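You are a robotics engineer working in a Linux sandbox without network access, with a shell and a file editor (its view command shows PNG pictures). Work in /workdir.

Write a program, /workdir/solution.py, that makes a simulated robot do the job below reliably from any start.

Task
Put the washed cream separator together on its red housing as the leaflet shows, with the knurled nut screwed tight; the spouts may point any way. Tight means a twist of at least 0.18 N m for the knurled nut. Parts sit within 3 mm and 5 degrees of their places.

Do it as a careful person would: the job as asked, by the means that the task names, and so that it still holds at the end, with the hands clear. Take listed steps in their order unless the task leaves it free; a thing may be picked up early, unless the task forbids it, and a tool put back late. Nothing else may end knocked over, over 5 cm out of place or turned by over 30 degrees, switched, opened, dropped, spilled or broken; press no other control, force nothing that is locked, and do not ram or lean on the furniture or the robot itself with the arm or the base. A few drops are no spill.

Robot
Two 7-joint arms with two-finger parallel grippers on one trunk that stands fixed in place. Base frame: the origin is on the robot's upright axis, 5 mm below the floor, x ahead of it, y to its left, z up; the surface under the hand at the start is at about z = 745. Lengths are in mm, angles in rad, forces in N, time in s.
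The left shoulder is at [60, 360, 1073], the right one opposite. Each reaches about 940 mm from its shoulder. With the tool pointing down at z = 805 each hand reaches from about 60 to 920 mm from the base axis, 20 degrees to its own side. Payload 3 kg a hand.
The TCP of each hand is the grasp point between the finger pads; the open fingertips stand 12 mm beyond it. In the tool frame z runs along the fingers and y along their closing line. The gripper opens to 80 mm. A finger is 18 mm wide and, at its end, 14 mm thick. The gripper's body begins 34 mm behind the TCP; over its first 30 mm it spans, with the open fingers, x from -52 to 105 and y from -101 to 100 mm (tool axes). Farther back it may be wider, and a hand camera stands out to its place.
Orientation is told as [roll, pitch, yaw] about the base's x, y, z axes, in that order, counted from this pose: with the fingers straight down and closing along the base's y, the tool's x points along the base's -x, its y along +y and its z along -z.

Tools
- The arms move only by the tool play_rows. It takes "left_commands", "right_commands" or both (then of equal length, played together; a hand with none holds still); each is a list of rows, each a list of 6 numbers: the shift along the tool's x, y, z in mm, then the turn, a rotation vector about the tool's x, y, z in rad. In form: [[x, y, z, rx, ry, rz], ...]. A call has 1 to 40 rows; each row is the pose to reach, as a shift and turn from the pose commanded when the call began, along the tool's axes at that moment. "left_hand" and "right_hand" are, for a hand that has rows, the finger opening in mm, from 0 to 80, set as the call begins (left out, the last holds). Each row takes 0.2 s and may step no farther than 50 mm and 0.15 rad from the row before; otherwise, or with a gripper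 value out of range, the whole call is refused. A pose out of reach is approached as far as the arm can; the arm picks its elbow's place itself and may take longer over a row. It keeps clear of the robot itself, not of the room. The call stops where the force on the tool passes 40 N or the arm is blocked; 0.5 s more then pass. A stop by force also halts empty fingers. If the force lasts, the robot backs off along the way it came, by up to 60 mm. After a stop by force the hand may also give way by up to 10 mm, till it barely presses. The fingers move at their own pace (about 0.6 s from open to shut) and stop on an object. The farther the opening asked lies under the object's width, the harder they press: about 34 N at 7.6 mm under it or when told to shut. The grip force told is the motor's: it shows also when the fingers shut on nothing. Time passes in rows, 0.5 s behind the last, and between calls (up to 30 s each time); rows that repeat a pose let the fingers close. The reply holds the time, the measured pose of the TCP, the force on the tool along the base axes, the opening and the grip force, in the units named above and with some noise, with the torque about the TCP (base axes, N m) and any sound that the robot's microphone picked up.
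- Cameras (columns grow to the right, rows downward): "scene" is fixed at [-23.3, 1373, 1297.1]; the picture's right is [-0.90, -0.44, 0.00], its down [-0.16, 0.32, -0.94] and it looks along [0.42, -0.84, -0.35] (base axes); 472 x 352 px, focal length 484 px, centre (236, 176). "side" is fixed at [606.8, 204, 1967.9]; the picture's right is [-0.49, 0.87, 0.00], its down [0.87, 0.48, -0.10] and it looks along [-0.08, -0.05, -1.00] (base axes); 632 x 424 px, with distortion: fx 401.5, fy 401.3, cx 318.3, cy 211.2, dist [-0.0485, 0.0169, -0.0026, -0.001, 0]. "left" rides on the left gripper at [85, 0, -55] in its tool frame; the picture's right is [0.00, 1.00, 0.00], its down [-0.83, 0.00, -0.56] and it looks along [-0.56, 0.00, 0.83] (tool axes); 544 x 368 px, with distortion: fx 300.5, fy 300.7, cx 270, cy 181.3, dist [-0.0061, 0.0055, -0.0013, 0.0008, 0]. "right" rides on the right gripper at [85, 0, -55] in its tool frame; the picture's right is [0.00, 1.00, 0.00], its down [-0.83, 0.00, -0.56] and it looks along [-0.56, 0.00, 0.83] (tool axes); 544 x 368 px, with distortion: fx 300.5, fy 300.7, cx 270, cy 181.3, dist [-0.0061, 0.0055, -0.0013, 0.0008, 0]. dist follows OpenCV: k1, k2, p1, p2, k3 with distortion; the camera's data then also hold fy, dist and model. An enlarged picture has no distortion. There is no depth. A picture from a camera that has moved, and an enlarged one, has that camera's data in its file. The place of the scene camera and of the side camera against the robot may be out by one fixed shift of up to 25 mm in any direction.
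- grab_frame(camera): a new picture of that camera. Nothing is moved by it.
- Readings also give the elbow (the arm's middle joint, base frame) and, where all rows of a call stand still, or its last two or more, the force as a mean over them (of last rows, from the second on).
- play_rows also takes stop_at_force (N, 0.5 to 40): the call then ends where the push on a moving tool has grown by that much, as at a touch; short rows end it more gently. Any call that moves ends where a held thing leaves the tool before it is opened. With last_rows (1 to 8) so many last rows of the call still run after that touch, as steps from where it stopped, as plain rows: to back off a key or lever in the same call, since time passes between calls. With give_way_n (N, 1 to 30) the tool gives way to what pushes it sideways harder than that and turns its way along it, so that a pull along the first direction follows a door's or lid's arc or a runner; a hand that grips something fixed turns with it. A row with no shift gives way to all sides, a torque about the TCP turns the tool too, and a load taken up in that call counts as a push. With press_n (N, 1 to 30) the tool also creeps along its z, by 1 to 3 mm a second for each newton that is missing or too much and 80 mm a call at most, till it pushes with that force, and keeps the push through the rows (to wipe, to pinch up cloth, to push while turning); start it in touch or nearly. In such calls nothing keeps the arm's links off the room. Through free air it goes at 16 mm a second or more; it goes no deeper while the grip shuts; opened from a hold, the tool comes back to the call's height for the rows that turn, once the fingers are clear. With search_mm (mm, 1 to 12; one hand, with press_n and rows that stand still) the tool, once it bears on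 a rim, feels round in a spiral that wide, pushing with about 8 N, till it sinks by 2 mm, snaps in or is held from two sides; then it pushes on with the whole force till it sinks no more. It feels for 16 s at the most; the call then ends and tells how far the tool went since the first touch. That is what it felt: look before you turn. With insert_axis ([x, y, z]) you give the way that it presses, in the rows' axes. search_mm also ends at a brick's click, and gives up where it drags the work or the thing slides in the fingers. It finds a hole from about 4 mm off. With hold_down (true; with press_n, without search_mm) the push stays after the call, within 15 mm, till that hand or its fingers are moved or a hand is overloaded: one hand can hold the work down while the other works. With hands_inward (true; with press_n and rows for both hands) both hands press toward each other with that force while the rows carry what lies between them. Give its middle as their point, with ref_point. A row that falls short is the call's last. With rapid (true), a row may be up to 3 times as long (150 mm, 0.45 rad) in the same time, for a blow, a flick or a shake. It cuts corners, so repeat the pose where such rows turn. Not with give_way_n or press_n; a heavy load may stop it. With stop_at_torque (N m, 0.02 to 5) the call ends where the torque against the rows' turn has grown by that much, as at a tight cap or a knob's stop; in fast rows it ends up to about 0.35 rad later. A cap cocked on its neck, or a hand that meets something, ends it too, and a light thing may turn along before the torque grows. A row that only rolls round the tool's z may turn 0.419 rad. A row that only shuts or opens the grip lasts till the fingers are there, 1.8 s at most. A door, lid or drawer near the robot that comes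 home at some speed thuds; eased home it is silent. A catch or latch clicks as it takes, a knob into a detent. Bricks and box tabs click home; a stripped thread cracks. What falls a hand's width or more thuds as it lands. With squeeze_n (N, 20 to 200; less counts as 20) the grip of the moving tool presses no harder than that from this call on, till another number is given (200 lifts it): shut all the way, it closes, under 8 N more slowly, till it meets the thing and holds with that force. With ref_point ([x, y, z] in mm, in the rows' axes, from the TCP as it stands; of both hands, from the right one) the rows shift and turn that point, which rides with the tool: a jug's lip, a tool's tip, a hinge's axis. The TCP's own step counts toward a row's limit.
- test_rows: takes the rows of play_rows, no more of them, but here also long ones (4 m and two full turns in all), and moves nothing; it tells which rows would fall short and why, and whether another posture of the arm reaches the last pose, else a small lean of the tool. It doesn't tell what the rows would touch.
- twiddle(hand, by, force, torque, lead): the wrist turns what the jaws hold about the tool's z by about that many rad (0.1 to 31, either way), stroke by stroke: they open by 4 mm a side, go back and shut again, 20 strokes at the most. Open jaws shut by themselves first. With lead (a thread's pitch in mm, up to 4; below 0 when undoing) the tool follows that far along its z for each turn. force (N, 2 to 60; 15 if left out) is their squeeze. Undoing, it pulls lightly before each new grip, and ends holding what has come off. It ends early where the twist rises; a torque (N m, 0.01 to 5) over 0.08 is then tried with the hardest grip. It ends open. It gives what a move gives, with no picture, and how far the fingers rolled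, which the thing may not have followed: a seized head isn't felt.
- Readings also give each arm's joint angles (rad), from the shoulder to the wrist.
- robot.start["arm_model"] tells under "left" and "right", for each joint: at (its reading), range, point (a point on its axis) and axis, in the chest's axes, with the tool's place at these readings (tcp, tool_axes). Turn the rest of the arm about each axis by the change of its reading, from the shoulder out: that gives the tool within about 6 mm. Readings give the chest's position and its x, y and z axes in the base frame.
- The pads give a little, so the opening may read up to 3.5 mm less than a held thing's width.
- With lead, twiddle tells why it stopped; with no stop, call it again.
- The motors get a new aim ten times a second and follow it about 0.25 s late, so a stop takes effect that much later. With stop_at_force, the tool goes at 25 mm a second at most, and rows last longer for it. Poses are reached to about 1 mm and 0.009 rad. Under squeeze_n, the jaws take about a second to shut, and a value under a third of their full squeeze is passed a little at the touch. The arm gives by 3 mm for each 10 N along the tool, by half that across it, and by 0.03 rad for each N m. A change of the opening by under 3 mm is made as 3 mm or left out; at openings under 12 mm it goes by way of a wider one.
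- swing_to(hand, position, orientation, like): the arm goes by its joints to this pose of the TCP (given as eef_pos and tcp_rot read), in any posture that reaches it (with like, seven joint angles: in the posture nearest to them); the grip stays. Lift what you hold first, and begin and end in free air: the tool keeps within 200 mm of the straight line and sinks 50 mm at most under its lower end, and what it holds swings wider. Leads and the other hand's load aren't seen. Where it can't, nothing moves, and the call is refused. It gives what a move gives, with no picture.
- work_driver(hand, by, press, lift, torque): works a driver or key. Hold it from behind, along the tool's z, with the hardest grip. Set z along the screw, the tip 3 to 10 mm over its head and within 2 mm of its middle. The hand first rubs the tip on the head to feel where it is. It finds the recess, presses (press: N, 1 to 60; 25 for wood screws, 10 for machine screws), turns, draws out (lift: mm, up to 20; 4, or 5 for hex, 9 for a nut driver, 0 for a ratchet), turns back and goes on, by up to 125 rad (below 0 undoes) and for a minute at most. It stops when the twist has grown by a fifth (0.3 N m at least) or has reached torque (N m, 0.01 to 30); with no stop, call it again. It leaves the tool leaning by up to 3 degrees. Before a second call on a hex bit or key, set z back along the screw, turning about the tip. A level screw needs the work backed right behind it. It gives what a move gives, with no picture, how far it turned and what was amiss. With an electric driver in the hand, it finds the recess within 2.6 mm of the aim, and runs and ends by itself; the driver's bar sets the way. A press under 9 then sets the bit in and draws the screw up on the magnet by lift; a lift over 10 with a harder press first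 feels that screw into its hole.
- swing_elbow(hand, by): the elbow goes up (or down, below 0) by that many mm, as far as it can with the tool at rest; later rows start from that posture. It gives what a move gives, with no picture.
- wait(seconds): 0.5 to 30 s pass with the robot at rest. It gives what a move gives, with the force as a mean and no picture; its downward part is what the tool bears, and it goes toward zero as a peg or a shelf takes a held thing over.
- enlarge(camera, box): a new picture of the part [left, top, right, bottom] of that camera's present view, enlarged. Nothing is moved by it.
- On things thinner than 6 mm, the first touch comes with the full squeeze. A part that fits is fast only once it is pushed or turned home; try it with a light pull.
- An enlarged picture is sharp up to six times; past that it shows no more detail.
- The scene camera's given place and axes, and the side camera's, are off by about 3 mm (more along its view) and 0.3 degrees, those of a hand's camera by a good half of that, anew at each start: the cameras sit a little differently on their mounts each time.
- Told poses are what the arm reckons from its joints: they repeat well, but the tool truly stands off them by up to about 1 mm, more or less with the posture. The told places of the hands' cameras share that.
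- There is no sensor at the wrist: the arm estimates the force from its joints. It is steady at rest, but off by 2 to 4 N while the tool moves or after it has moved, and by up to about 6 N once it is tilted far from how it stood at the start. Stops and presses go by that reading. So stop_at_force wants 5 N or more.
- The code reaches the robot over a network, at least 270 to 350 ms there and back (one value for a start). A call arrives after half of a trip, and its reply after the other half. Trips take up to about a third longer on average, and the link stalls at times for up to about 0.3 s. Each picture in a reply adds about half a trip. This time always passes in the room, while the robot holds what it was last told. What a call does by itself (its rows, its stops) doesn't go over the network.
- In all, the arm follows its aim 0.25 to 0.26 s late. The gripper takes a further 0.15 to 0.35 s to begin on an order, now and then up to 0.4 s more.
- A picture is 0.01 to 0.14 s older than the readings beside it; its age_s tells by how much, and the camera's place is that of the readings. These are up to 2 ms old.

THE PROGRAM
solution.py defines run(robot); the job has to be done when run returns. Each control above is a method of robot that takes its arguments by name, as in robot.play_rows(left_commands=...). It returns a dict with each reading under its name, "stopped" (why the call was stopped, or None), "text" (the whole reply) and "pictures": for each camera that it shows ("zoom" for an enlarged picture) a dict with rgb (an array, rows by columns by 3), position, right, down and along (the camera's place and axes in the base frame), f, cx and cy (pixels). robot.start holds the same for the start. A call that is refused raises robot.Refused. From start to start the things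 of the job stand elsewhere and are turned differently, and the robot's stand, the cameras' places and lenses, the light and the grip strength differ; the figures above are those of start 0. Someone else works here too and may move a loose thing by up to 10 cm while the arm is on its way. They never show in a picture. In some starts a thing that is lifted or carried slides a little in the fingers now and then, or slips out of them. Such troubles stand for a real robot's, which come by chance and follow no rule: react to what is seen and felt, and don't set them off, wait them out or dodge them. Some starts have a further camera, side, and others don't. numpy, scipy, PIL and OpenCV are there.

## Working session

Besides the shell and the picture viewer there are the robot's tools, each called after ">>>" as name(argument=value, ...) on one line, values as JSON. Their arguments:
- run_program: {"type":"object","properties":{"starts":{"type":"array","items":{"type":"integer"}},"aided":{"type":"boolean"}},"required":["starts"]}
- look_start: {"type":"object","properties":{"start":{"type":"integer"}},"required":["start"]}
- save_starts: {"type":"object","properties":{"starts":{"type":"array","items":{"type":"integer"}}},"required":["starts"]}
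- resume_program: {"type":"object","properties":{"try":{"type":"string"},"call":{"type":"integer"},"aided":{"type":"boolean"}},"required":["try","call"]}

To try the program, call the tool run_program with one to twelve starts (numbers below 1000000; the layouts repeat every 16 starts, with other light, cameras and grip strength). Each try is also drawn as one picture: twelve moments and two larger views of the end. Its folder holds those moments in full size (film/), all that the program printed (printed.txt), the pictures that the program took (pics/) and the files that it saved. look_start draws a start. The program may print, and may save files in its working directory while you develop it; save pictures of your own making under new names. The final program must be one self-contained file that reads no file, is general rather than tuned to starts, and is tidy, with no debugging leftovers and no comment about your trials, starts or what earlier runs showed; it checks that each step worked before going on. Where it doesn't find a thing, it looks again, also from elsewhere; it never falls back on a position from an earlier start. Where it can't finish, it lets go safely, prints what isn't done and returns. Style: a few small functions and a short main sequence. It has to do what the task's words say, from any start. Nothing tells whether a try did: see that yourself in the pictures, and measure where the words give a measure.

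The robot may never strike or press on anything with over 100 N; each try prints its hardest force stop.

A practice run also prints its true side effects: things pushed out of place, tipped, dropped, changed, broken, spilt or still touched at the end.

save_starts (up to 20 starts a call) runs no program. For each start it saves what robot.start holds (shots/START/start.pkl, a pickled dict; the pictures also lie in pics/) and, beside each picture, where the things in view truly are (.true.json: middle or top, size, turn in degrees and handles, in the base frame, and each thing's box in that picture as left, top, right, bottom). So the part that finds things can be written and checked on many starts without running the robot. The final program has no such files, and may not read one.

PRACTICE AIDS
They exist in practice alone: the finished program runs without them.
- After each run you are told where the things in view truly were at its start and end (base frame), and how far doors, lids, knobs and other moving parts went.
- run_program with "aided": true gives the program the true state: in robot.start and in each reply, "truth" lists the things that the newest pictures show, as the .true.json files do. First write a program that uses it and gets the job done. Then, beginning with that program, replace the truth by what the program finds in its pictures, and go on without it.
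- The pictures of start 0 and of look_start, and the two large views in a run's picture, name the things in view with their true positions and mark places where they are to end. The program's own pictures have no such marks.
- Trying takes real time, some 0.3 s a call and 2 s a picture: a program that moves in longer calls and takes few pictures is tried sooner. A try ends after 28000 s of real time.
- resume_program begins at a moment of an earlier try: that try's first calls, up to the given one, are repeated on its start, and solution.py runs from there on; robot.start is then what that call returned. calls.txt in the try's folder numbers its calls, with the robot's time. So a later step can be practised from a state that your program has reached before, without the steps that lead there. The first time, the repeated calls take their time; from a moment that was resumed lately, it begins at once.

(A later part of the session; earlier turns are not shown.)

View /workdir/pics/m1.png

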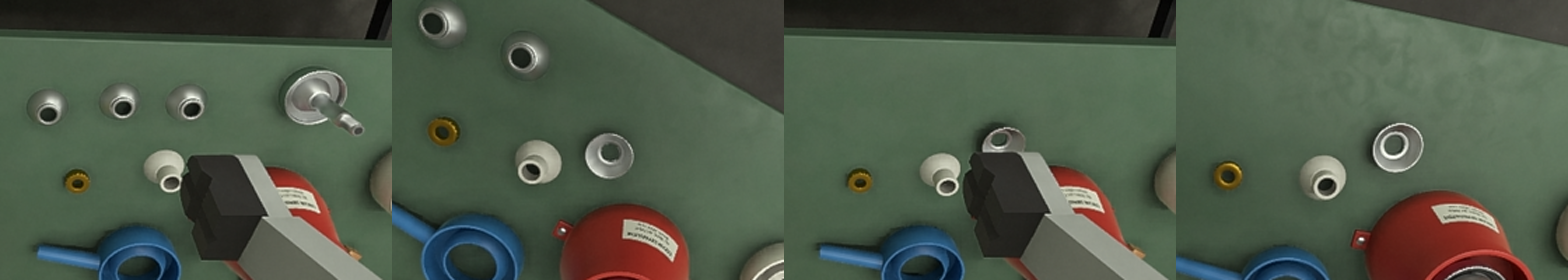

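```bash
cd /workdir && ls && cat mk.sh && wc -l src/* && cat src/a_parts.py src/b_view.py
```

```text
base.py
dev.py
e1.py
e2.py
exp1.py
exp2.py
exp3.py
exp4.py
exp5.py
exp6.py
exp7.py
exp8.py
exp_common.py
exp_state.py
hooks.py
lg.sh
meas.py
meas2.py
meas3.py
mk.sh
mont.py
o0
o1
old
pics
refine.py
resume.py
runs
shots
sm.sh
solution.py
src
st1.py
st2.py
start0
stress.py
sub.py
sv.py
t1.py
t10.py
t11.py
t2.py
t3.py
t4.py
t5.py
t6.py
t7.py
t8.py
t9.py
truth.py
cat src/[a-y]_*.py "$@" > solution.py
  215 src/a_parts.py
  177 src/b_view.py
  220 src/c_hand.py
  151 src/d_bench.py
   90 src/e_plan.py
  250 src/f_act.py
  136 src/g_main.py
 1239 total
"""Assemble the cream separator on its red housing, in the leaflet's order.

Every part is a solid of revolution. The hand cameras find it by fitting its circular
edges: on the table, again in the fingers, and once more on its seat.
Poses are 4 x 4 matrices in the base frame (mm); a part's origin is the middle of its foot.
"""
from collections import Counter
from contextlib import suppress
from dataclasses import dataclass, replace
from functools import cached_property, lru_cache
from itertools import combinations, combinations_with_replacement, product

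import cv2
import numpy as np
from scipy.spatial.transform import Rotation

RNG = np.random.default_rng(0)


class Trouble(Exception):
    """A step did not work."""


# ---------------------------------------------------------------- poses

def pose(place=(0, 0, 0), turn=(0, 0, 0)):
    matrix = np.eye(4)
    matrix[:3, :3], matrix[:3, 3] = Rotation.from_rotvec(turn).as_matrix(), place
    return matrix


def apply(matrix, points):
    return np.asarray(points) @ matrix[:3, :3].T + matrix[:3, 3]


def raised(matrix, by):
    return pose((0, 0, by)) @ matrix


def turn_of(matrix):
    return Rotation.from_matrix(matrix[:3, :3]).as_rotvec()


def yaw_of(matrix):
    return np.arctan2(-matrix[0, 1], matrix[1, 1])


def turned(matrix, by):
    """The pose turned on the spot about the upright."""
    return pose(matrix[:3, 3], (0, 0, by)) @ pose(-matrix[:3, 3]) @ matrix


def tilt_of(matrix):
    return np.arccos(np.clip(matrix[2, 2], -1, 1))


def unit(vectors):
    return vectors / np.maximum(np.linalg.norm(vectors, axis=-1, keepdims=True), 1e-9)


def apart(a, b):
    """Level distance between two poses."""
    return np.hypot(*(a - b)[:2, 3])


def circles(rims, count):
    """Points and tangents of level circles, given as (radius, height)."""
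    angle = np.linspace(0, 2 * np.pi, count, endpoint=False)
    outward = np.column_stack([np.cos(angle), np.sin(angle), 0 * angle])
    return np.vstack([outward * r + (0, 0, z) for r, z in rims]), np.tile(np.cross((0, 0, 1), outward), (len(rims), 1))


inv = np.linalg.inv
DOWN = pose(turn=(0, np.pi, 0))


# ---------------------------------------------------------------- the parts

@dataclass
class Grip:
    radius: float           # of the wall that is pinched; 0 for a grip across the middle
    height: float           # of the contact on the part
    beyond: float           # how far beyond the TCP the contact lies
    width: float            # what the opening reads with the part held
    opening: float
    lean: float = 0.3       # the most that the tool may lean to gain reach
    slant: float = 0.0      # of the wall

    def depth(self, part):
        """How far the fingertips reach down past the part's top."""
        return part.height - self.height + 12 - self.beyond

    def tool(self, at, yaw, side=1, lean=0.0):
        """The tool's pose for this grip on a part at `at`."""
        facing = at @ pose(turn=(0, 0, yaw - yaw_of(at)))
        wall = pose((0, side * self.radius, self.height), (-side * self.slant, 0, 0))
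        return facing @ wall @ pose(turn=(0, -lean, 0)) @ DOWN @ pose((0, 0, -self.beyond))


@dataclass
class Bar:
    """A spout's pipe, or the rest under the ring: a block along the part's x."""
    low: tuple
    high: tuple
    hues: tuple

    def distances(self, points):
        outside = np.maximum(self.low - points, points - self.high)
        return np.linalg.norm(np.maximum(outside, 0), axis=-1) + np.minimum(outside.max(-1), 0)


@dataclass(eq=False)
class Part:
    name: str
    outline: list           # cross-section, as (radius, height)
    rims: list              # the circles that show as edges
    grips: list             # the last one is for where it lies right on the table
    hues: tuple = None      # None for grey, white and black
    bar: Bar = None
    cord: float = 0.0       # radius of a round section about the rims

    @property
    def radius(self):
        return max(r for r, _ in self.outline)

    @property
    def height(self):
        return max(z for _, z in self.outline)

    @cached_property
    def points(self):
        body, _ = circles(self.outline, 16)
        if self.cord or not self.bar:
            return body
        return np.vstack([body, np.linspace(self.bar.low, np.multiply(self.bar.high, (1, 1, 0)), 8)])

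    @cached_property
    def section(self):
        """Signed distance to the outline, at four cells to the mm, from 40 mm under the foot."""
        solid = np.zeros((900, 640), np.uint8)
        cv2.fillPoly(solid, [np.round(np.add(self.outline, (0, 40)) * 4).astype(np.int32)], 1)
        return (cv2.distanceTransform(1 - solid, cv2.DIST_L2, 5) - cv2.distanceTransform(solid, cv2.DIST_L2, 5)) / 4

    def distances(self, points):
        x, y, z = np.moveaxis(points, -1, 0)
        row, column = np.clip((z + 40) * 4 + 0.5, 0, 899), np.clip(np.hypot(x, y) * 4 + 0.5, 0, 639)
        to_body = self.section[row.astype(int), column.astype(int)]
        return np.minimum(to_body, self.bar.distances(points)) if self.bar else to_body


RED, ORANGE, WOOD, YELLOW, BLUE = (-30, 28), (3, 52), (8, 80), (26, 92), (188, 255)
HOUSING = Part("housing",
               [(0, 0), (80, 0), (80, 30), (60, 85), (60, 115), (55, 115), (55, 85), (16, 85), (16, 93), (5, 93),
                (5, 107), (3, 111), (0, 111)],
               [(60, 115), (55, 115), (16, 93), (3, 111)], [], RED)
BASE = Part("bowl base",
            [(0, 0), (37.8, 0), (37.8, 15.5), (35, 15.5), (35, 6), (24, 6), (13, 21), (10, 21), (10, 66), (8, 68),
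             (8, 84), (6.3, 86), (0, 86)],
            [(37.8, 14.8), (24.2, 6), (4.6, 86), (37.8, 0)], [Grip(0, 55, 3, 19.6, 40)])
RING = Part("rubber ring", [(29, 2.4), (31.5, 0), (34, 2.4), (31.5, 4.8)], [(31.4, 2.4)],
            [Grip(31.4, 2.4, 6.5, 5.2, 12, lean=0.6, slant=0.25), Grip(31.4, 2.4, 8.5, 5.2, 14)],
            bar=Bar((-45, -11, -12), (45, 11, 0), WOOD), cord=2.4)
DISC = Part("cone disc",
            [(26, 0), (27.7, 0.5), (16.1, 15.2), (14.6, 15.2), (14.6, 19), (10.8, 19), (10.8, 13.5), (15, 13.5)],
            [(10.8, 19), (14.6, 19), (27.7, 0.5)], [Grip(0, 18, 10.6, 28, 42, lean=0.1)])
NECKED = Part("necked disc", [(26, 0), (27.7, 0.5), (14.5, 16.5), (14.5, 33), (10.8, 33), (10.8, 14), (15, 14)],
              [(10.8, 33), (14.5, 33), (27.7, 0.5)], [Grip(0, 27, 5.5, 28.7, 46, lean=0.6)])
HOOD = Part("bowl hood",
            [(31, 0), (34, 0), (34, 26), (19, 46), (19, 62), (8.7, 62), (8.7, 58), (16, 58), (16, 45), (31, 25)],
            [(8.7, 62), (19, 62), (19, 46), (34, 26), (34, 0)], [Grip(0, 54, 6, 37.4, 56)])
NUT = Part("knurled nut", [(8.2, 0), (16, 0), (16, 12), (8.2, 12)],
           [(8.2, 12), (16, 12), (16.2, 0)], [Grip(0, 9, 6.5, 31.5, 46)], YELLOW)
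SKIM = Part("skim milk spout",
            [(42, 0), (54, 0), (54, 7), (58, 7), (58, 37), (55, 37), (55, 10), (42, 10), (42, 21), (33.7, 33),
             (31.3, 33), (39, 21)],
            [(58, 37), (55, 37), (31.3, 33), (58, 7)], [Grip(56.5, 34, 8.5, 3.4, 12)],
            BLUE, Bar((60, -10, 4), (146, 10, 28), BLUE))
CREAM = Part("cream spout",
             [(35, 0), (54, 0), (54, 7), (58, 7), (58, 45), (55, 45), (55, 10), (35, 10), (25.5, 24), (23, 24),
              (32, 10)],
             [(58, 45), (55, 45), (23, 24), (58, 7)], [Grip(56.5, 37, 4, 3.4, 14)],
             YELLOW, Bar((60, -10, 4), (146, 10, 28), YELLOW))
CHAMBER = Part("float chamber",
               [(5, 7), (51, 7), (51, 0), (54, 0), (54, 4), (58, 4), (58, 43), (55, 43), (55, 10), (32, 10), (32, 29),
                (29, 29), (29, 10), (5, 10)],
               [(58, 43), (55, 43), (32, 29), (29, 29)], [Grip(56.5, 35, 4, 3.2, 14)])
FLOAT = Part("float", [(0, 0), (24, 0), (26, 3), (26, 14), (22, 17), (7, 17), (7, 29), (0, 29)],
             [(26, 14), (7, 29), (26, 3)], [Grip(0, 25, 7.8, 13, 21)], ORANGE)
TANK = Part("milk tank",
            [(4.5, 6), (51, 6), (51, 0), (54, 0), (54, 7), (58, 7), (92.3, 38), (110.3, 115), (115.2, 115),
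             (115.2, 118), (107.2, 118), (89.5, 38.5), (55.5, 9), (4.5, 9)],
            [(115.2, 118), (107.2, 118), (4.5, 9), (89.5, 38.5), (92.3, 38)],
            [Grip(104.3, 98, 3, 3.6, 36, lean=0.1, slant=0.235)])

# The leaflet's steps: each part, and the height of its seat over the housing's foot
# (for the nut: where it has just taken its thread).
STEPS = [(BASE, 93), (RING, 99), (DISC, 102), (DISC, 108), (DISC, 114), (DISC, 120), (NECKED, 126), (HOOD, 103),
         (NUT, 174), (SKIM, 108), (CREAM, 138), (CHAMBER, 176), (FLOAT, 186), (TANK, 212)]


@dataclass(eq=False)
class Thing:
    """A part at a pose, and the share of its edges that a picture showed there."""
    part: Part
    at: np.ndarray
    support: float = 0.0

    @property
    def top(self):
        return self.at[2, 3] + self.part.height

    def distances(self, points):
        return self.part.distances(apply(inv(self.at), points))


# ---------------------------------------------------------------- seeing

BINS = 8    # edge directions told apart


class View:
    """A hand camera's picture, with the distance to the nearest edge of each direction."""

    def __init__(self, picture, camera, tool, opening):
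        self.rgb, self.f, self.middle = picture["rgb"], picture["f"], (picture["cx"], picture["cy"])
        self.camera, self.tool, self.opening = camera, tool, opening

    def project(self, points):
        local = apply(inv(self.camera), points)
        return local[..., :2] / np.maximum(local[..., 2:], 1) * self.f + self.middle

    def sample(self, image, points):
        pixels = np.round(self.project(points)).astype(int)
        return image[np.clip(pixels[..., 1], 0, len(image) - 1), np.clip(pixels[..., 0], 0, image.shape[1] - 1)]

    @cached_property
    def free(self):
        """Where the picture shows the room: not its border, not the fingers."""
        mask = np.zeros(self.rgb.shape[:2], np.uint8)
        mask[3:-3, 3:-3] = 1
        for block in ([(0, 12.5), (14.5, 12.5), (0, -6.5), (15.5, -6.5)], [(7, -5), (16, -5), (17, -34), (36, -34)]):
            for sign in (-1, 1):
                corners = [(x, sign * (self.opening / 2 + y - 0.5), z) for y, z in block for x in (-10, 10)]
                pixels = self.project(apply(self.tool, corners)).astype(np.int32)
                cv2.fillConvexPoly(mask, cv2.convexHull(pixels), 0)
        return mask > 0

    @cached_property
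    def gaps(self):
        smooth = cv2.GaussianBlur(np.sqrt(self.rgb.astype(np.float32) + 6), (0, 0), 0.8 if self.f < 450 else 1.2)
        dx, dy = (cv2.Sobel(smooth, cv2.CV_32F, *order) * 100 for order in ((1, 0), (0, 1)))
        channel = np.argmax(dx ** 2 + dy ** 2, axis=2)[..., None]
        dx, dy = (np.take_along_axis(d, channel, 2)[..., 0] for d in (dx, dy))
        grain = max(np.percentile(np.hypot(dx, dy), 40), 12)
        edges = cv2.Canny(dx.astype(np.int16), dy.astype(np.int16), 2 * grain, 4 * grain, L2gradient=True) > 0
        angle = 2 * np.arctan2(dy, dx)
        along = [edges & (np.cos(angle - 2 * np.pi * i / BINS) > 0.72) for i in range(BINS)]
        return np.vstack([cv2.distanceTransform((~m).astype(np.uint8), cv2.DIST_L2, 5) for m in along])

    def directions(self, points, tangents):
        step = self.project(points + tangents) - self.project(points)
        return np.round(np.arctan2(step[..., 0], -step[..., 1]) * BINS / np.pi) % BINS

    def misses(self, points, directions):
        """Pixels from each of the points (poses x points x 3) to an edge that runs its way."""
        rows, columns = self.rgb.shape[:2]
        pixels = self.project(points).astype(np.float32)
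        inside = np.clip(pixels, 0, np.float32([columns - 1, rows - 1]))
        stacked = (inside[..., 1] + directions * rows).astype(np.float32)
        return cv2.remap(self.gaps, inside[..., 0], stacked, cv2.INTER_LINEAR) + np.abs(pixels - inside).sum(-1)

    def likeness(self, points, tangents):
        """For each set of points: how much more the picture's edges run along them than across."""
        directions = self.directions(points, tangents)
        along, across = (np.clip(1.2 - self.misses(points, (directions + turn) % BINS) / 2.5, 0, 1).mean(1)
                         for turn in (0, BINS // 2))
        return along - 0.6 * across

    def tint(self, hues):
        """The picture's saturation where its hue lies between these two, else 0."""
        hue, saturation, _ = cv2.split(cv2.cvtColor(cv2.blur(np.float32(self.rgb), (3, 3)), cv2.COLOR_RGB2HSV))
        return saturation * ((hue - hues[0]) % 360 < hues[1] - hues[0]) * self.free

    def scale(self, point):
        """Pixels to the mm at a point."""
        return self.f / max(apply(inv(self.camera), point)[2], 30)


def rim_points(view, thing, others=()):
    """Points and tangents, in the thing's frame, of those of its rims that the view shows."""
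    points, tangents = circles(thing.part.rims, 720)
    steps = view.project(apply(thing.at, points + tangents)) - view.project(apply(thing.at, points))
    weights = np.sqrt(np.linalg.norm(steps, axis=1) * np.hypot(*points[:, :2].T))
    weights = np.cumsum(weights * view.sample(view.free, apply(thing.at, points)))
    chosen = np.unique(np.searchsorted(weights, np.linspace(0, weights[-1], 240)))
    points, tangents = points[chosen], tangents[chosen]
    if thing.part.cord:
        aside = unit(np.cross(tangents, points - (inv(thing.at) @ view.camera)[:3, 3]))
        points = points + thing.part.cord * aside * np.resize((1, -1), (len(points), 1))
    placed = apply(thing.at, points)
    rays = placed[:, None] + unit(view.camera[:3, 3] - placed)[:, None] * np.arange(1, 200)[:, None]
    open_rays = [body.distances(rays).min(1) > -0.4 for body in (thing, *others)]
    shown = np.all([view.sample(view.free, placed), *open_rays], axis=0)
    return points[shown], tangents[shown]


def align(view, points, tangents, at, spread, pivot, draws):
    """The pose near `at` that lays the points on the picture's edges (cross-entropy search).

    `spread` tells how far it may shift along and turn about its own axes, the turns about `pivot`.
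    """
    directions = view.directions(apply(at, points), tangents @ at[:3, :3].T)
    scale, arms = view.scale(apply(at, points.mean(0))), points - pivot
    mean, covariance, reach = np.zeros(6), np.eye(6), max(3, 0.6 * scale * max(spread))
    for count in [draws] + [300] * 13:
        trials = RNG.multivariate_normal(mean, covariance, count)
        steps = trials * spread
        moved = arms @ Rotation.from_rotvec(steps[:, 3:]).as_matrix().transpose(0, 2, 1) + steps[:, None, :3]
        misses = view.misses(apply(at, moved + pivot), directions)
        cost = np.minimum(misses, reach).mean(1) + 0.01 * (trials ** 2).sum(1)
        best = trials[np.argsort(cost)[:30]]
        covariance = 0.8 * (best - mean).T @ (best - mean) / len(best) + 0.1 * covariance
        mean, reach = best.mean(0), max(2.5, 0.7 * reach)
    return at @ pose(pivot + (mean * spread)[:3], (mean * spread)[3:]) @ pose(-pivot)


def support(view, points, tangents, at):
    """The share of the points that lie on an edge of the picture."""
    if len(points) < 20:
        return 0.0
    placed = apply(at, points)
    misses = view.misses(placed[None], view.directions(placed, tangents @ at[:3, :3].T))
    return float(np.mean(misses < max(1.2, 0.4 * view.scale(placed.mean(0)))))


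def fit(view, thing, spread, others=(), pivot=None):
    """The thing as the picture shows it, near where it is expected."""
    pivot = np.array((0, 0, thing.part.height) if pivot is None else pivot, float)
    results = []
    while len(results) < 3 and not any(result.support > 0.9 for result in results):
        found = Thing(thing.part, thing.at)
        for narrow, draws in ((spread, 2000), (np.minimum(spread, (1.5, 1.5, 3, 0.03, 0.03, 0)), 300)):
            points, tangents = rim_points(view, found, others)
            if len(points) >= 20:
                found.at = align(view, points, tangents, found.at, np.array(narrow), pivot, draws)
        found.support = support(view, *rim_points(view, found, others), found.at)
        results.append(found)
    return max(results, key=lambda result: result.support)


def candidates(view, part, level):
    """Where the picture may show a part that stands at that level, the likeliest first."""
    coloured = view.tint(part.hues) > 0.35 if part.hues else view.tint((0, 360)) < 0.42
    pixels = np.argwhere(cv2.blur(np.float32(coloured), (25, 25))[::2, ::2] > 0.08)[:, ::-1] * 2
    rays = np.column_stack([(pixels - view.middle) / view.f, np.ones(len(pixels))]) @ view.camera[:3, :3].T
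    rays = rays[unit(rays)[:, 2] < -0.45]
    places = view.camera[:3, 3] + rays * (level + part.height - view.camera[2, 3]) / rays[:, 2:] - (0, 0, part.height)
    rims = {(r + side * part.cord, z) for r, z in part.rims[:3] for side in (-1, 1)}
    for count, kept in ((7, 1500), (32, 300)):
        points, tangents = circles(rims, count)
        scores = np.concatenate([[]] + [view.likeness(places[i:i + 5000, None] + points, tangents)
                                        for i in range(0, len(places), 5000)])
        best = np.argsort(-scores)[:kept]
        places, scores = places[best], scores[best]
    peaks = []
    for place, score in zip(places, scores):
        if all(np.linalg.norm(place - peak.at[:3, 3]) > part.radius for peak in peaks):
            peaks.append(Thing(part, pose(place), score))
    return peaks


def along_bar(view, thing):
    """The thing, turned to where the picture shows its bar; None for a spout whose pipe is hidden."""
    bar = thing.part.bar
    if not bar:
        return thing
    points = list(product(np.arange(bar.low[0], bar.high[0], 4), (-8, 0, 8), [(bar.low[2] + bar.high[2]) / 2]))
    tint = view.tint(bar.hues)
    ways = [turned(thing.at, angle) for angle in np.arange(0, 2 * np.pi, 0.05)]
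    best = max(ways, key=lambda way: view.sample(tint, apply(way, points)).mean())
    shown = np.mean(view.sample(tint, apply(best, points)) > 0.3)
    return replace(thing, at=best) if shown > 0.5 or thing.part is RING else None


def pad_edges(opening):
    """Points and tangents of the edges of the black finger pads, in the tool frame."""
    lines = [((8.8, 9.45, -4), (8.8, 9.45, 8)), ((-6, 8.2, -5.6), (7, 8.2, -5.6)), ((-8.7, 2, -5.6), (-8.7, 7, -5.6))]
    ends = np.array([(np.add(line, (0, opening / 2, 0))) * (1, sign, 1) for line in lines for sign in (-1, 1)])
    points = np.vstack([np.linspace(a, b, 20) for a, b in ends])
    return points, np.repeat(unit(ends[:, 1] - ends[:, 0]), 20, axis=0)
```

```bash
cd /workdir && cat src/c_hand.py src/d_bench.py
```

```text
# ---------------------------------------------------------------- a hand

def camera_pose(picture):
    axes = np.column_stack([picture[axis] for axis in ("right", "down", "along")])
    return pose(picture["position"], Rotation.from_matrix(axes).as_rotvec())


@lru_cache
def hand_points(opening):
    """Points of the fingers, the palm, the box on its back, the camera and the wrist, in the tool frame."""
    gap = opening / 2
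    blocks = [((-8, gap, -5), (8, gap + 14, 12), 8), ((-11, gap + 13, -34), (11, gap + 25, -22), 12),
              ((-19, 0, -35), (19, 101, -34), 9), ((-28, 0, -105), (28, 101, -70), 35),
              ((-52, 0, -82), (-28, 16, -46), 18), ((82, 0, -75), (110, 14, -50), 15),
              ((-45, 0, -150), (65, 70, -115), 40)]
    half = np.vstack([list(product(*(np.linspace(a, b, int(np.ceil((b - a) / step)) + 1) for a, b in zip(low, high))))
                      for low, high, step in blocks])
    return np.vstack([half, half * (1, -1, 1)])


def clearance(points, things):
    return min((thing.distances(points).min() for thing in things), default=np.inf)


def lines(corners, step):
    """Poses along straight lines from corner to corner, each line eased in and out."""
    poses = []
    for start, goal in zip(corners, corners[1:]):
        change = inv(start) @ goal
        shift, turn = change[:3, 3], turn_of(change)
        count = int(np.ceil(max(np.linalg.norm(shift) / step, np.linalg.norm(turn) / 0.135, 1e-6)))
        shares = [1.0] if count == 1 else np.append(np.arange(count) + 0.5, count) / count
        poses += [start @ pose(shift * share, turn * share) for share in shares]
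    return poses


class Hand:
    def __init__(self, robot, side):
        self.robot, self.side, self.sign = robot, side, 1 if side == "left" else -1
        self.reply, self.picture = robot.start, robot.start["pictures"][side]
        self.shoulder = np.add(robot.start["chest position"], robot.start["arm_model"][side]["point"][0])
        self.roll_range = robot.start["arm_model"][side]["range"][6]
        self.rest = pose(self.shoulder + (320, 40, 70)) @ DOWN
        self.aim = self.pose
        self.told_mount = self.mount = inv(self.pose) @ camera_pose(self.picture)
        self.load = None    # what the fingers hold, with its pose in the tool frame

    def reading(self, name):
        return np.array(self.reply[f"{self.side}_{name}"], float)

    @property
    def pose(self):
        return pose(self.reading("eef_pos"), Rotation.from_euler("xyz", self.reading("tcp_rot")).as_rotvec()) @ DOWN

    @property
    def opening(self):
        return float(self.reading("opening"))

    @property
    def held(self):
        """The load's pose in the base frame."""
        return self.pose @ self.load.at

    def bearing(self, at):
        x, y = at[:2, 3] - self.shoulder[:2]
        return np.arctan2(y, x)

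    def roll(self, tool):
        """About what the last joint reads at this pose."""
        return (self.sign * (yaw_of(tool) - self.bearing(tool)) + 3.9) % (2 * np.pi) - 3.9

    def wrist(self, tool):
        x, y, _ = apply(inv(tool), self.shoulder)
        return apply(tool, 88 * unit(np.array((x, y, 0))) - (0, 0, 207))

    def wrist_points(self, tool):
        return self.wrist(tool) + circles([(70, -55)], 12)[0]

    def strain(self, tool):
        """0 where the arm is at ease, rising as it is stretched or folded, infinite out of reach."""
        span = np.linalg.norm(self.wrist(tool) - self.shoulder)
        return max(0, span - 685, (245 - span) / 2) / 20 if 188 < span < 712 else np.inf

    def rows(self, poses):
        changes = [inv(self.aim) @ goal for goal in poses]
        rows = np.array([[*change[:3, 3], *turn_of(change)] for change in changes])
        rows[:, 5] = np.unwrap(rows[:, 5])
        return {f"{self.side}_commands": rows.tolist()}

    def call(self, control, **arguments):
        try:
            self.reply = control(**arguments)
        except self.robot.Refused as refusal:
            raise Trouble(str(refusal)) from refusal

    def play(self, poses, opening=None, **options):
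        """One call of rows through these poses. A stop is trouble, unless it is the touch that was asked for."""
        if opening is not None:
            options[f"{self.side}_hand"] = float(opening)
        self.call(self.robot.play_rows, **self.rows(poses), **options)
        stop, error = self.reply["stopped"], inv(self.pose) @ poses[-1]
        if stop and "as was asked" in stop:
            way = unit((poses[-1] - self.aim)[:3, 3])
            self.aim = pose(way * (way @ (self.pose - self.aim)[:3, 3])) @ self.aim
        elif stop or np.linalg.norm(error[:3, 3]) > 8 or np.linalg.norm(turn_of(error)) > 0.1:
            self.aim = self.pose
            raise Trouble(stop or f"the {self.side} hand fell short")
        else:
            self.aim = poses[-1]

    def follow(self, poses, **options):
        for first in range(0, len(poses), 22):
            self.play(poses[first:first + 22], **options)
            if self.reply["stopped"]:
                break

    def move(self, *goals, step=45, **options):
        self.follow(lines([self.aim, *goals], step), **options)

    def feel(self, goal):
        """Go slowly to the goal, or till something is touched. Tells how much of the way is left."""
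        way, start = (goal - self.aim)[:3, 3], self.pose
        lefts = [left for left in [*range(300, 4, -4), 4, 3, 2, 1] if left < np.linalg.norm(way)] + [0]
        self.move(*[pose(-left * unit(way)) @ goal for left in lefts], stop_at_force=8)
        return (way - (self.pose - start)[:3, 3]) @ unit(way)

    def settle(self, goal):
        self.move(goal, step=15)
        self.trim(goal)

    def trim(self, goal):
        """Take out the error that friction leaves."""
        for _ in range(3):
            error = (goal - self.pose)[:3, 3]
            if np.abs(error).max() < 0.4:
                break
            self.play([pose(np.clip(0.7 * error, -1, 1)) @ self.aim] * 2)

    def anchor(self):
        """In free air: bring the reckoned aim back to the measured pose, so that errors don't add up."""
        error = inv(self.aim) @ self.pose
        self.aim = self.aim @ pose(error[:3, 3], turn_of(error) / 3)

    def route(self, start, end):
        """Corners of the way between two poses, such that the wrist rolls within its range."""
        yaw = self.bearing(end) - self.bearing(start) + self.sign * (self.roll(end) - self.roll(start))
        halfway = [turned(pose((end - start)[:3, 3] / 2) @ start, yaw / 2)] if abs(yaw) > 2.5 else []
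        return [start, *halfway, end]

    def travel(self, goal, level, opening=None):
        """Go up, across and down to the goal, the hand and its load passing over that level."""
        start, *corners = self.route(self.over(self.aim, level), self.over(goal, level))
        if not np.allclose(start, self.aim):
            self.move(start, step=30)
        self.move(*corners, goal, opening=opening)
        self.anchor()

    def fold(self):
        """Go to rest by the joints, which brings back an elbow that has drifted to the side."""
        self.call(self.robot.swing_to, hand=self.side, position=self.rest[:3, 3].tolist(), orientation=[0, 0, 0],
                  like=[0, -0.8, 0, 2.6, 0, 1.3, 0])
        self.aim = self.pose

    def points(self):
        """Points of the hand and its load, in the tool frame."""
        load = [apply(self.load.at, self.load.part.points)] if self.load else []
        return np.vstack([hand_points(40), *load])

    def over(self, tool, level):
        return raised(tool, max(0, level - apply(tool, self.points())[:, 2].min()))

    def grip(self, opening):
        self.play([self.aim] * 3, opening)

    def look(self, points=None):
        """A picture, enlarged on the points if some are given."""
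        size = np.array(self.picture["rgb"].shape[1::-1])
        low, high = np.zeros(2), size
        if points is not None:
            pixels = np.clip(View(self.picture, self.pose @ self.mount, self.pose, 0).project(points), 0, size)
            span = size * np.clip((np.ptp(pixels, axis=0) / size).max(), 0.18, 1)
            low = np.clip((pixels.min(0) + pixels.max(0) - span) / 2, 0, size - span)
            high = low + span
        picture = self.robot.enlarge(camera=self.side, box=[int(v) for v in (*low, *high)])["pictures"]["zoom"]
        tool = camera_pose(picture) @ inv(self.told_mount)
        return View(picture, tool @ self.mount, tool, self.opening)

    def look_at(self, *things):
        rims = [[(r + 10, z + extra) for r, z in thing.part.rims for extra in (-4, 4)] for thing in things]
        return self.look(np.vstack([apply(thing.at, circles(wider, 12)[0]) for thing, wider in zip(things, rims)]))

    def look_at_load(self, around=(), also=()):
        """Measure anew how the load lies in the fingers. Gives the picture."""
        part = self.load.part
        if not -2.5 < self.opening - part.grips[0].width < 3:
            raise Trouble(f"the {part.name} is not held as it should be")
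        view = self.look_at(Thing(part, self.held), *also)
        expected = best = Thing(part, view.tool @ self.load.at)
        for shift, tilt in ((0.7, 0.012), (2, 0.06), (5, 0.2)):
            seen = fit(view, expected, (shift, shift, shift, tilt, tilt, 0), around, pivot=inv(self.load.at)[:3, 3])
            best = seen if seen.support > best.support + 0.08 else best
            if best.support > 0.85:
                break
        if best.support < 0.6:
            raise Trouble(f"the {part.name} does not show in the fingers")
        self.load = Thing(part, inv(view.tool) @ best.at)
        return view

    def calibrate(self):
        """Find how the camera truly sits on its mount, from where it sees the finger pads."""
        for opening in (40, 30, 50):
            self.grip(opening)
            points, tangents = pad_edges(self.opening)
            view = self.look(apply(self.pose, points * 1.3))
            seen = align(view, points, tangents, view.tool, np.array((2.5, 2.5, 2.5, 0, 0, 0)), np.zeros(3), 4000)
            if support(view, points, tangents, seen) > 0.6:
                self.mount = inv(seen) @ view.camera
                return


# ---------------------------------------------------------------- what is where

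LOOKOUTS = [(400, 380), (640, 250), (400, -330), (640, -220), (420, -20), (640, -450), (420, 20), (600, 560)]


def overlaps(thing, others):
    return any(apart(thing.at, other.at) < max(thing.part.radius, other.part.radius) for other in others)


class Bench:
    """The two hands, the stack from the housing up, and the loose things that have been seen."""

    def __init__(self, robot):
        self.hands = [Hand(robot, "left"), Hand(robot, "right")]
        self.stack, self.loose, self.on_table = [], [], []
        self.axes = {}      # for each hand: where it has seen the housing
        self.yaws = {}      # for each part: which way it was turned over the stack
        self.tries = 0      # how often the present step has been begun before

    @property
    def steps(self):
        """The steps that are still to be done."""
        return STEPS[len(self.stack[1:]):]

    @property
    def table(self):
        return self.stack[0].at[2, 3] if self.stack else 745

    @property
    def clear(self):
        """The level over which nothing is in the way."""
        return max([self.table + TANK.height] + [thing.top for thing in self.stack]) + 20

    @property
    def rim(self):
        """The uppermost of the parts that make up the stack's outer wall."""
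        return [thing for thing in self.stack if thing.part.radius > 50][-1]

    def seat(self, height):
        return pose((*self.rim.at[:2, 3], self.table + height))

    def other(self, hand):
        return self.hands[hand is self.hands[0]]

    def nearer(self, at):
        return min(self.hands, key=lambda hand: apart(hand.rest, at))

    def park(self, hand):
        if np.linalg.norm(hand.aim - hand.rest) > 12:
            hand.travel(pose((130, 0, 0)) @ hand.rest, self.clear)
            hand.fold()

    def go(self, hand, goal, opening=None):
        self.park(self.other(hand))
        hand.travel(goal, self.clear, opening)

    def skim(self, hand, tool):
        """The pose at the least height at which the hand and its load keep clear of everything."""
        by_stack = apart(tool @ hand.load.at, self.rim.at) < HOUSING.radius + hand.load.part.radius + 15
        tool = hand.over(raised(tool, -500), self.clear if by_stack else self.table + 22)
        points = np.vstack([apply(tool, hand.points()), hand.wrist_points(tool)])
        near = [thing for thing in self.stack + self.loose if apart(thing.at, tool) < 400]
        lifts = [next((lift + 8 for lift in np.arange(thing.top - self.table, -8, -8)
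                       if thing.distances(points + (0, 0, lift)).min() < 18), 0) for thing in near]
        return raised(tool, max([0, *lifts]))

    def carry(self, hand, goal):
        """Take the load to the goal low over whatever lies on the way, so that it cannot fall far."""
        path = [self.skim(hand, tool) for tool in [hand.aim, *lines(hand.route(hand.aim, goal), 30)]]
        heights = [tool[2, 3] for tool in path]
        path = [raised(tool, max(heights[max(i - 1, 0):i + 2]) - heights[i]) for i, tool in enumerate(path)]
        hand.move(*path[:-1], goal, step=35)
        hand.anchor()

    def search(self, parts):
        """Look down from one place after the other. Tells whether all these parts have been seen."""
        places = LOOKOUTS + [(x + 50, y - 110) for x, y in LOOKOUTS]
        while Counter(parts) - Counter(thing.part for thing in self.loose):
            if not places:
                return False
            self.scan(places.pop(0))
        return True

    def scan(self, place):
        """Look down on a place and note the things that are new."""
        hand = self.hands[int(place[1] < 0)]
        way = np.array((place[0], max(place[1], -380))) - hand.shoulder[:2]
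        post = pose((*hand.shoulder[:2] + unit(way) * np.clip(np.hypot(*way), 330, 600), self.table + 400))
        self.go(hand, turned(post, hand.bearing(pose((*place, 0)))) @ pose(turn=(0, 0.25, 0)) @ DOWN, 80)
        view = hand.look()
        parts = Counter([HOUSING] + [part for part, _ in STEPS]) - Counter(thing.part for thing in self.stack)
        guesses = [guess for part in parts for guess in candidates(view, part, self.table) if guess.support > 0.5]
        guesses.sort(key=lambda guess: -guess.support)
        tried, misses = [], 0
        for guess in guesses:
            known = self.stack + self.loose
            if misses > 3 or guess in tried or overlaps(guess, known) or len(rim_points(view, guess, known)[0]) < 80:
                continue
            rivals = [rival for rival in guesses if rival.support > guess.support - 0.2
                      and apart(rival.at, guess.at) < 40]
            tried += rivals
            close = hand.look_at(*rivals)
            best = max((fit(close, rival, (4, 4, 6, 0, 0, 0), known) for rival in rivals), key=lambda t: t.support)
            if best.support < 0.75 or overlaps(best, known):
                misses += 1
            elif best := along_bar(view, best):
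                self.loose.append(best)
                self.on_table.append(best.at)

    def round_stack(self, hand, *posts):
        """Take the hand to one pose after the other that looks on the next seat, beginning with these."""
        part, height = self.steps[0]
        for yaw in (0, 0.6, -0.6):
            over = turned(self.seat(height + part.height + 85), hand.bearing(self.rim.at) + yaw)
            leaning = [over @ pose((-20 - 150 * lean, 0, 0), (0, -lean, 0)) @ DOWN for lean in (0, 0.15, 0.3)]
            posts += (min(leaning, key=hand.strain),)
        for post in posts:
            self.go(hand, hand.over(post, self.clear), 80)
            yield post

    def measure_stack(self, hand, *posts):
        if not any(self.follow_rim(hand.look_at(self.rim), (3, 3, 3, 0, 0, 0)) for _ in self.round_stack(hand, *posts)):
            raise Trouble(f"the {self.rim.part.name} does not show from close by")

    def follow_rim(self, view, spread, load=()):
        """Shift the stack to where this picture shows its rim, if it shows enough of it."""
        others = [thing for thing in (*load, *self.stack) if thing is not self.rim]
        seen = fit(view, self.rim, spread, others)
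        if seen.support < 0.7 or len(rim_points(view, seen, others)[0]) < 50:
            return False
        shift = pose((seen.at - self.rim.at)[:3, 3])
        for thing in self.stack:
            thing.at = shift @ thing.at
        return True

    def follow_pipes(self, view):
        """Turn the spouts on the stack to where this picture shows their pipes."""
        for part in (SKIM, CREAM):
            if seen := along_bar(view, Thing(part, self.seat(dict(STEPS)[part]))):
                self.yaws[part] = yaw_of(seen.at)
        for thing in self.stack:
            thing.at = turned(thing.at, self.yaws.get(thing.part, 0) - yaw_of(thing.at))

    def free_places(self, part):
        """Places for a part on the table, in front of the housing and amid those where things have stood."""
        places = [pose((*(a + b)[:2, 3] / 2, self.table)) for a, b in combinations_with_replacement(self.on_table, 2)]
        around = circles([(r, 10) for r in np.linspace(0, part.radius, 6)], 24)[0]
        return [place for place in places if place[0, 3] < self.rim.at[0, 3]
                and clearance(apply(place, around), self.stack + self.loose) > 30]
```

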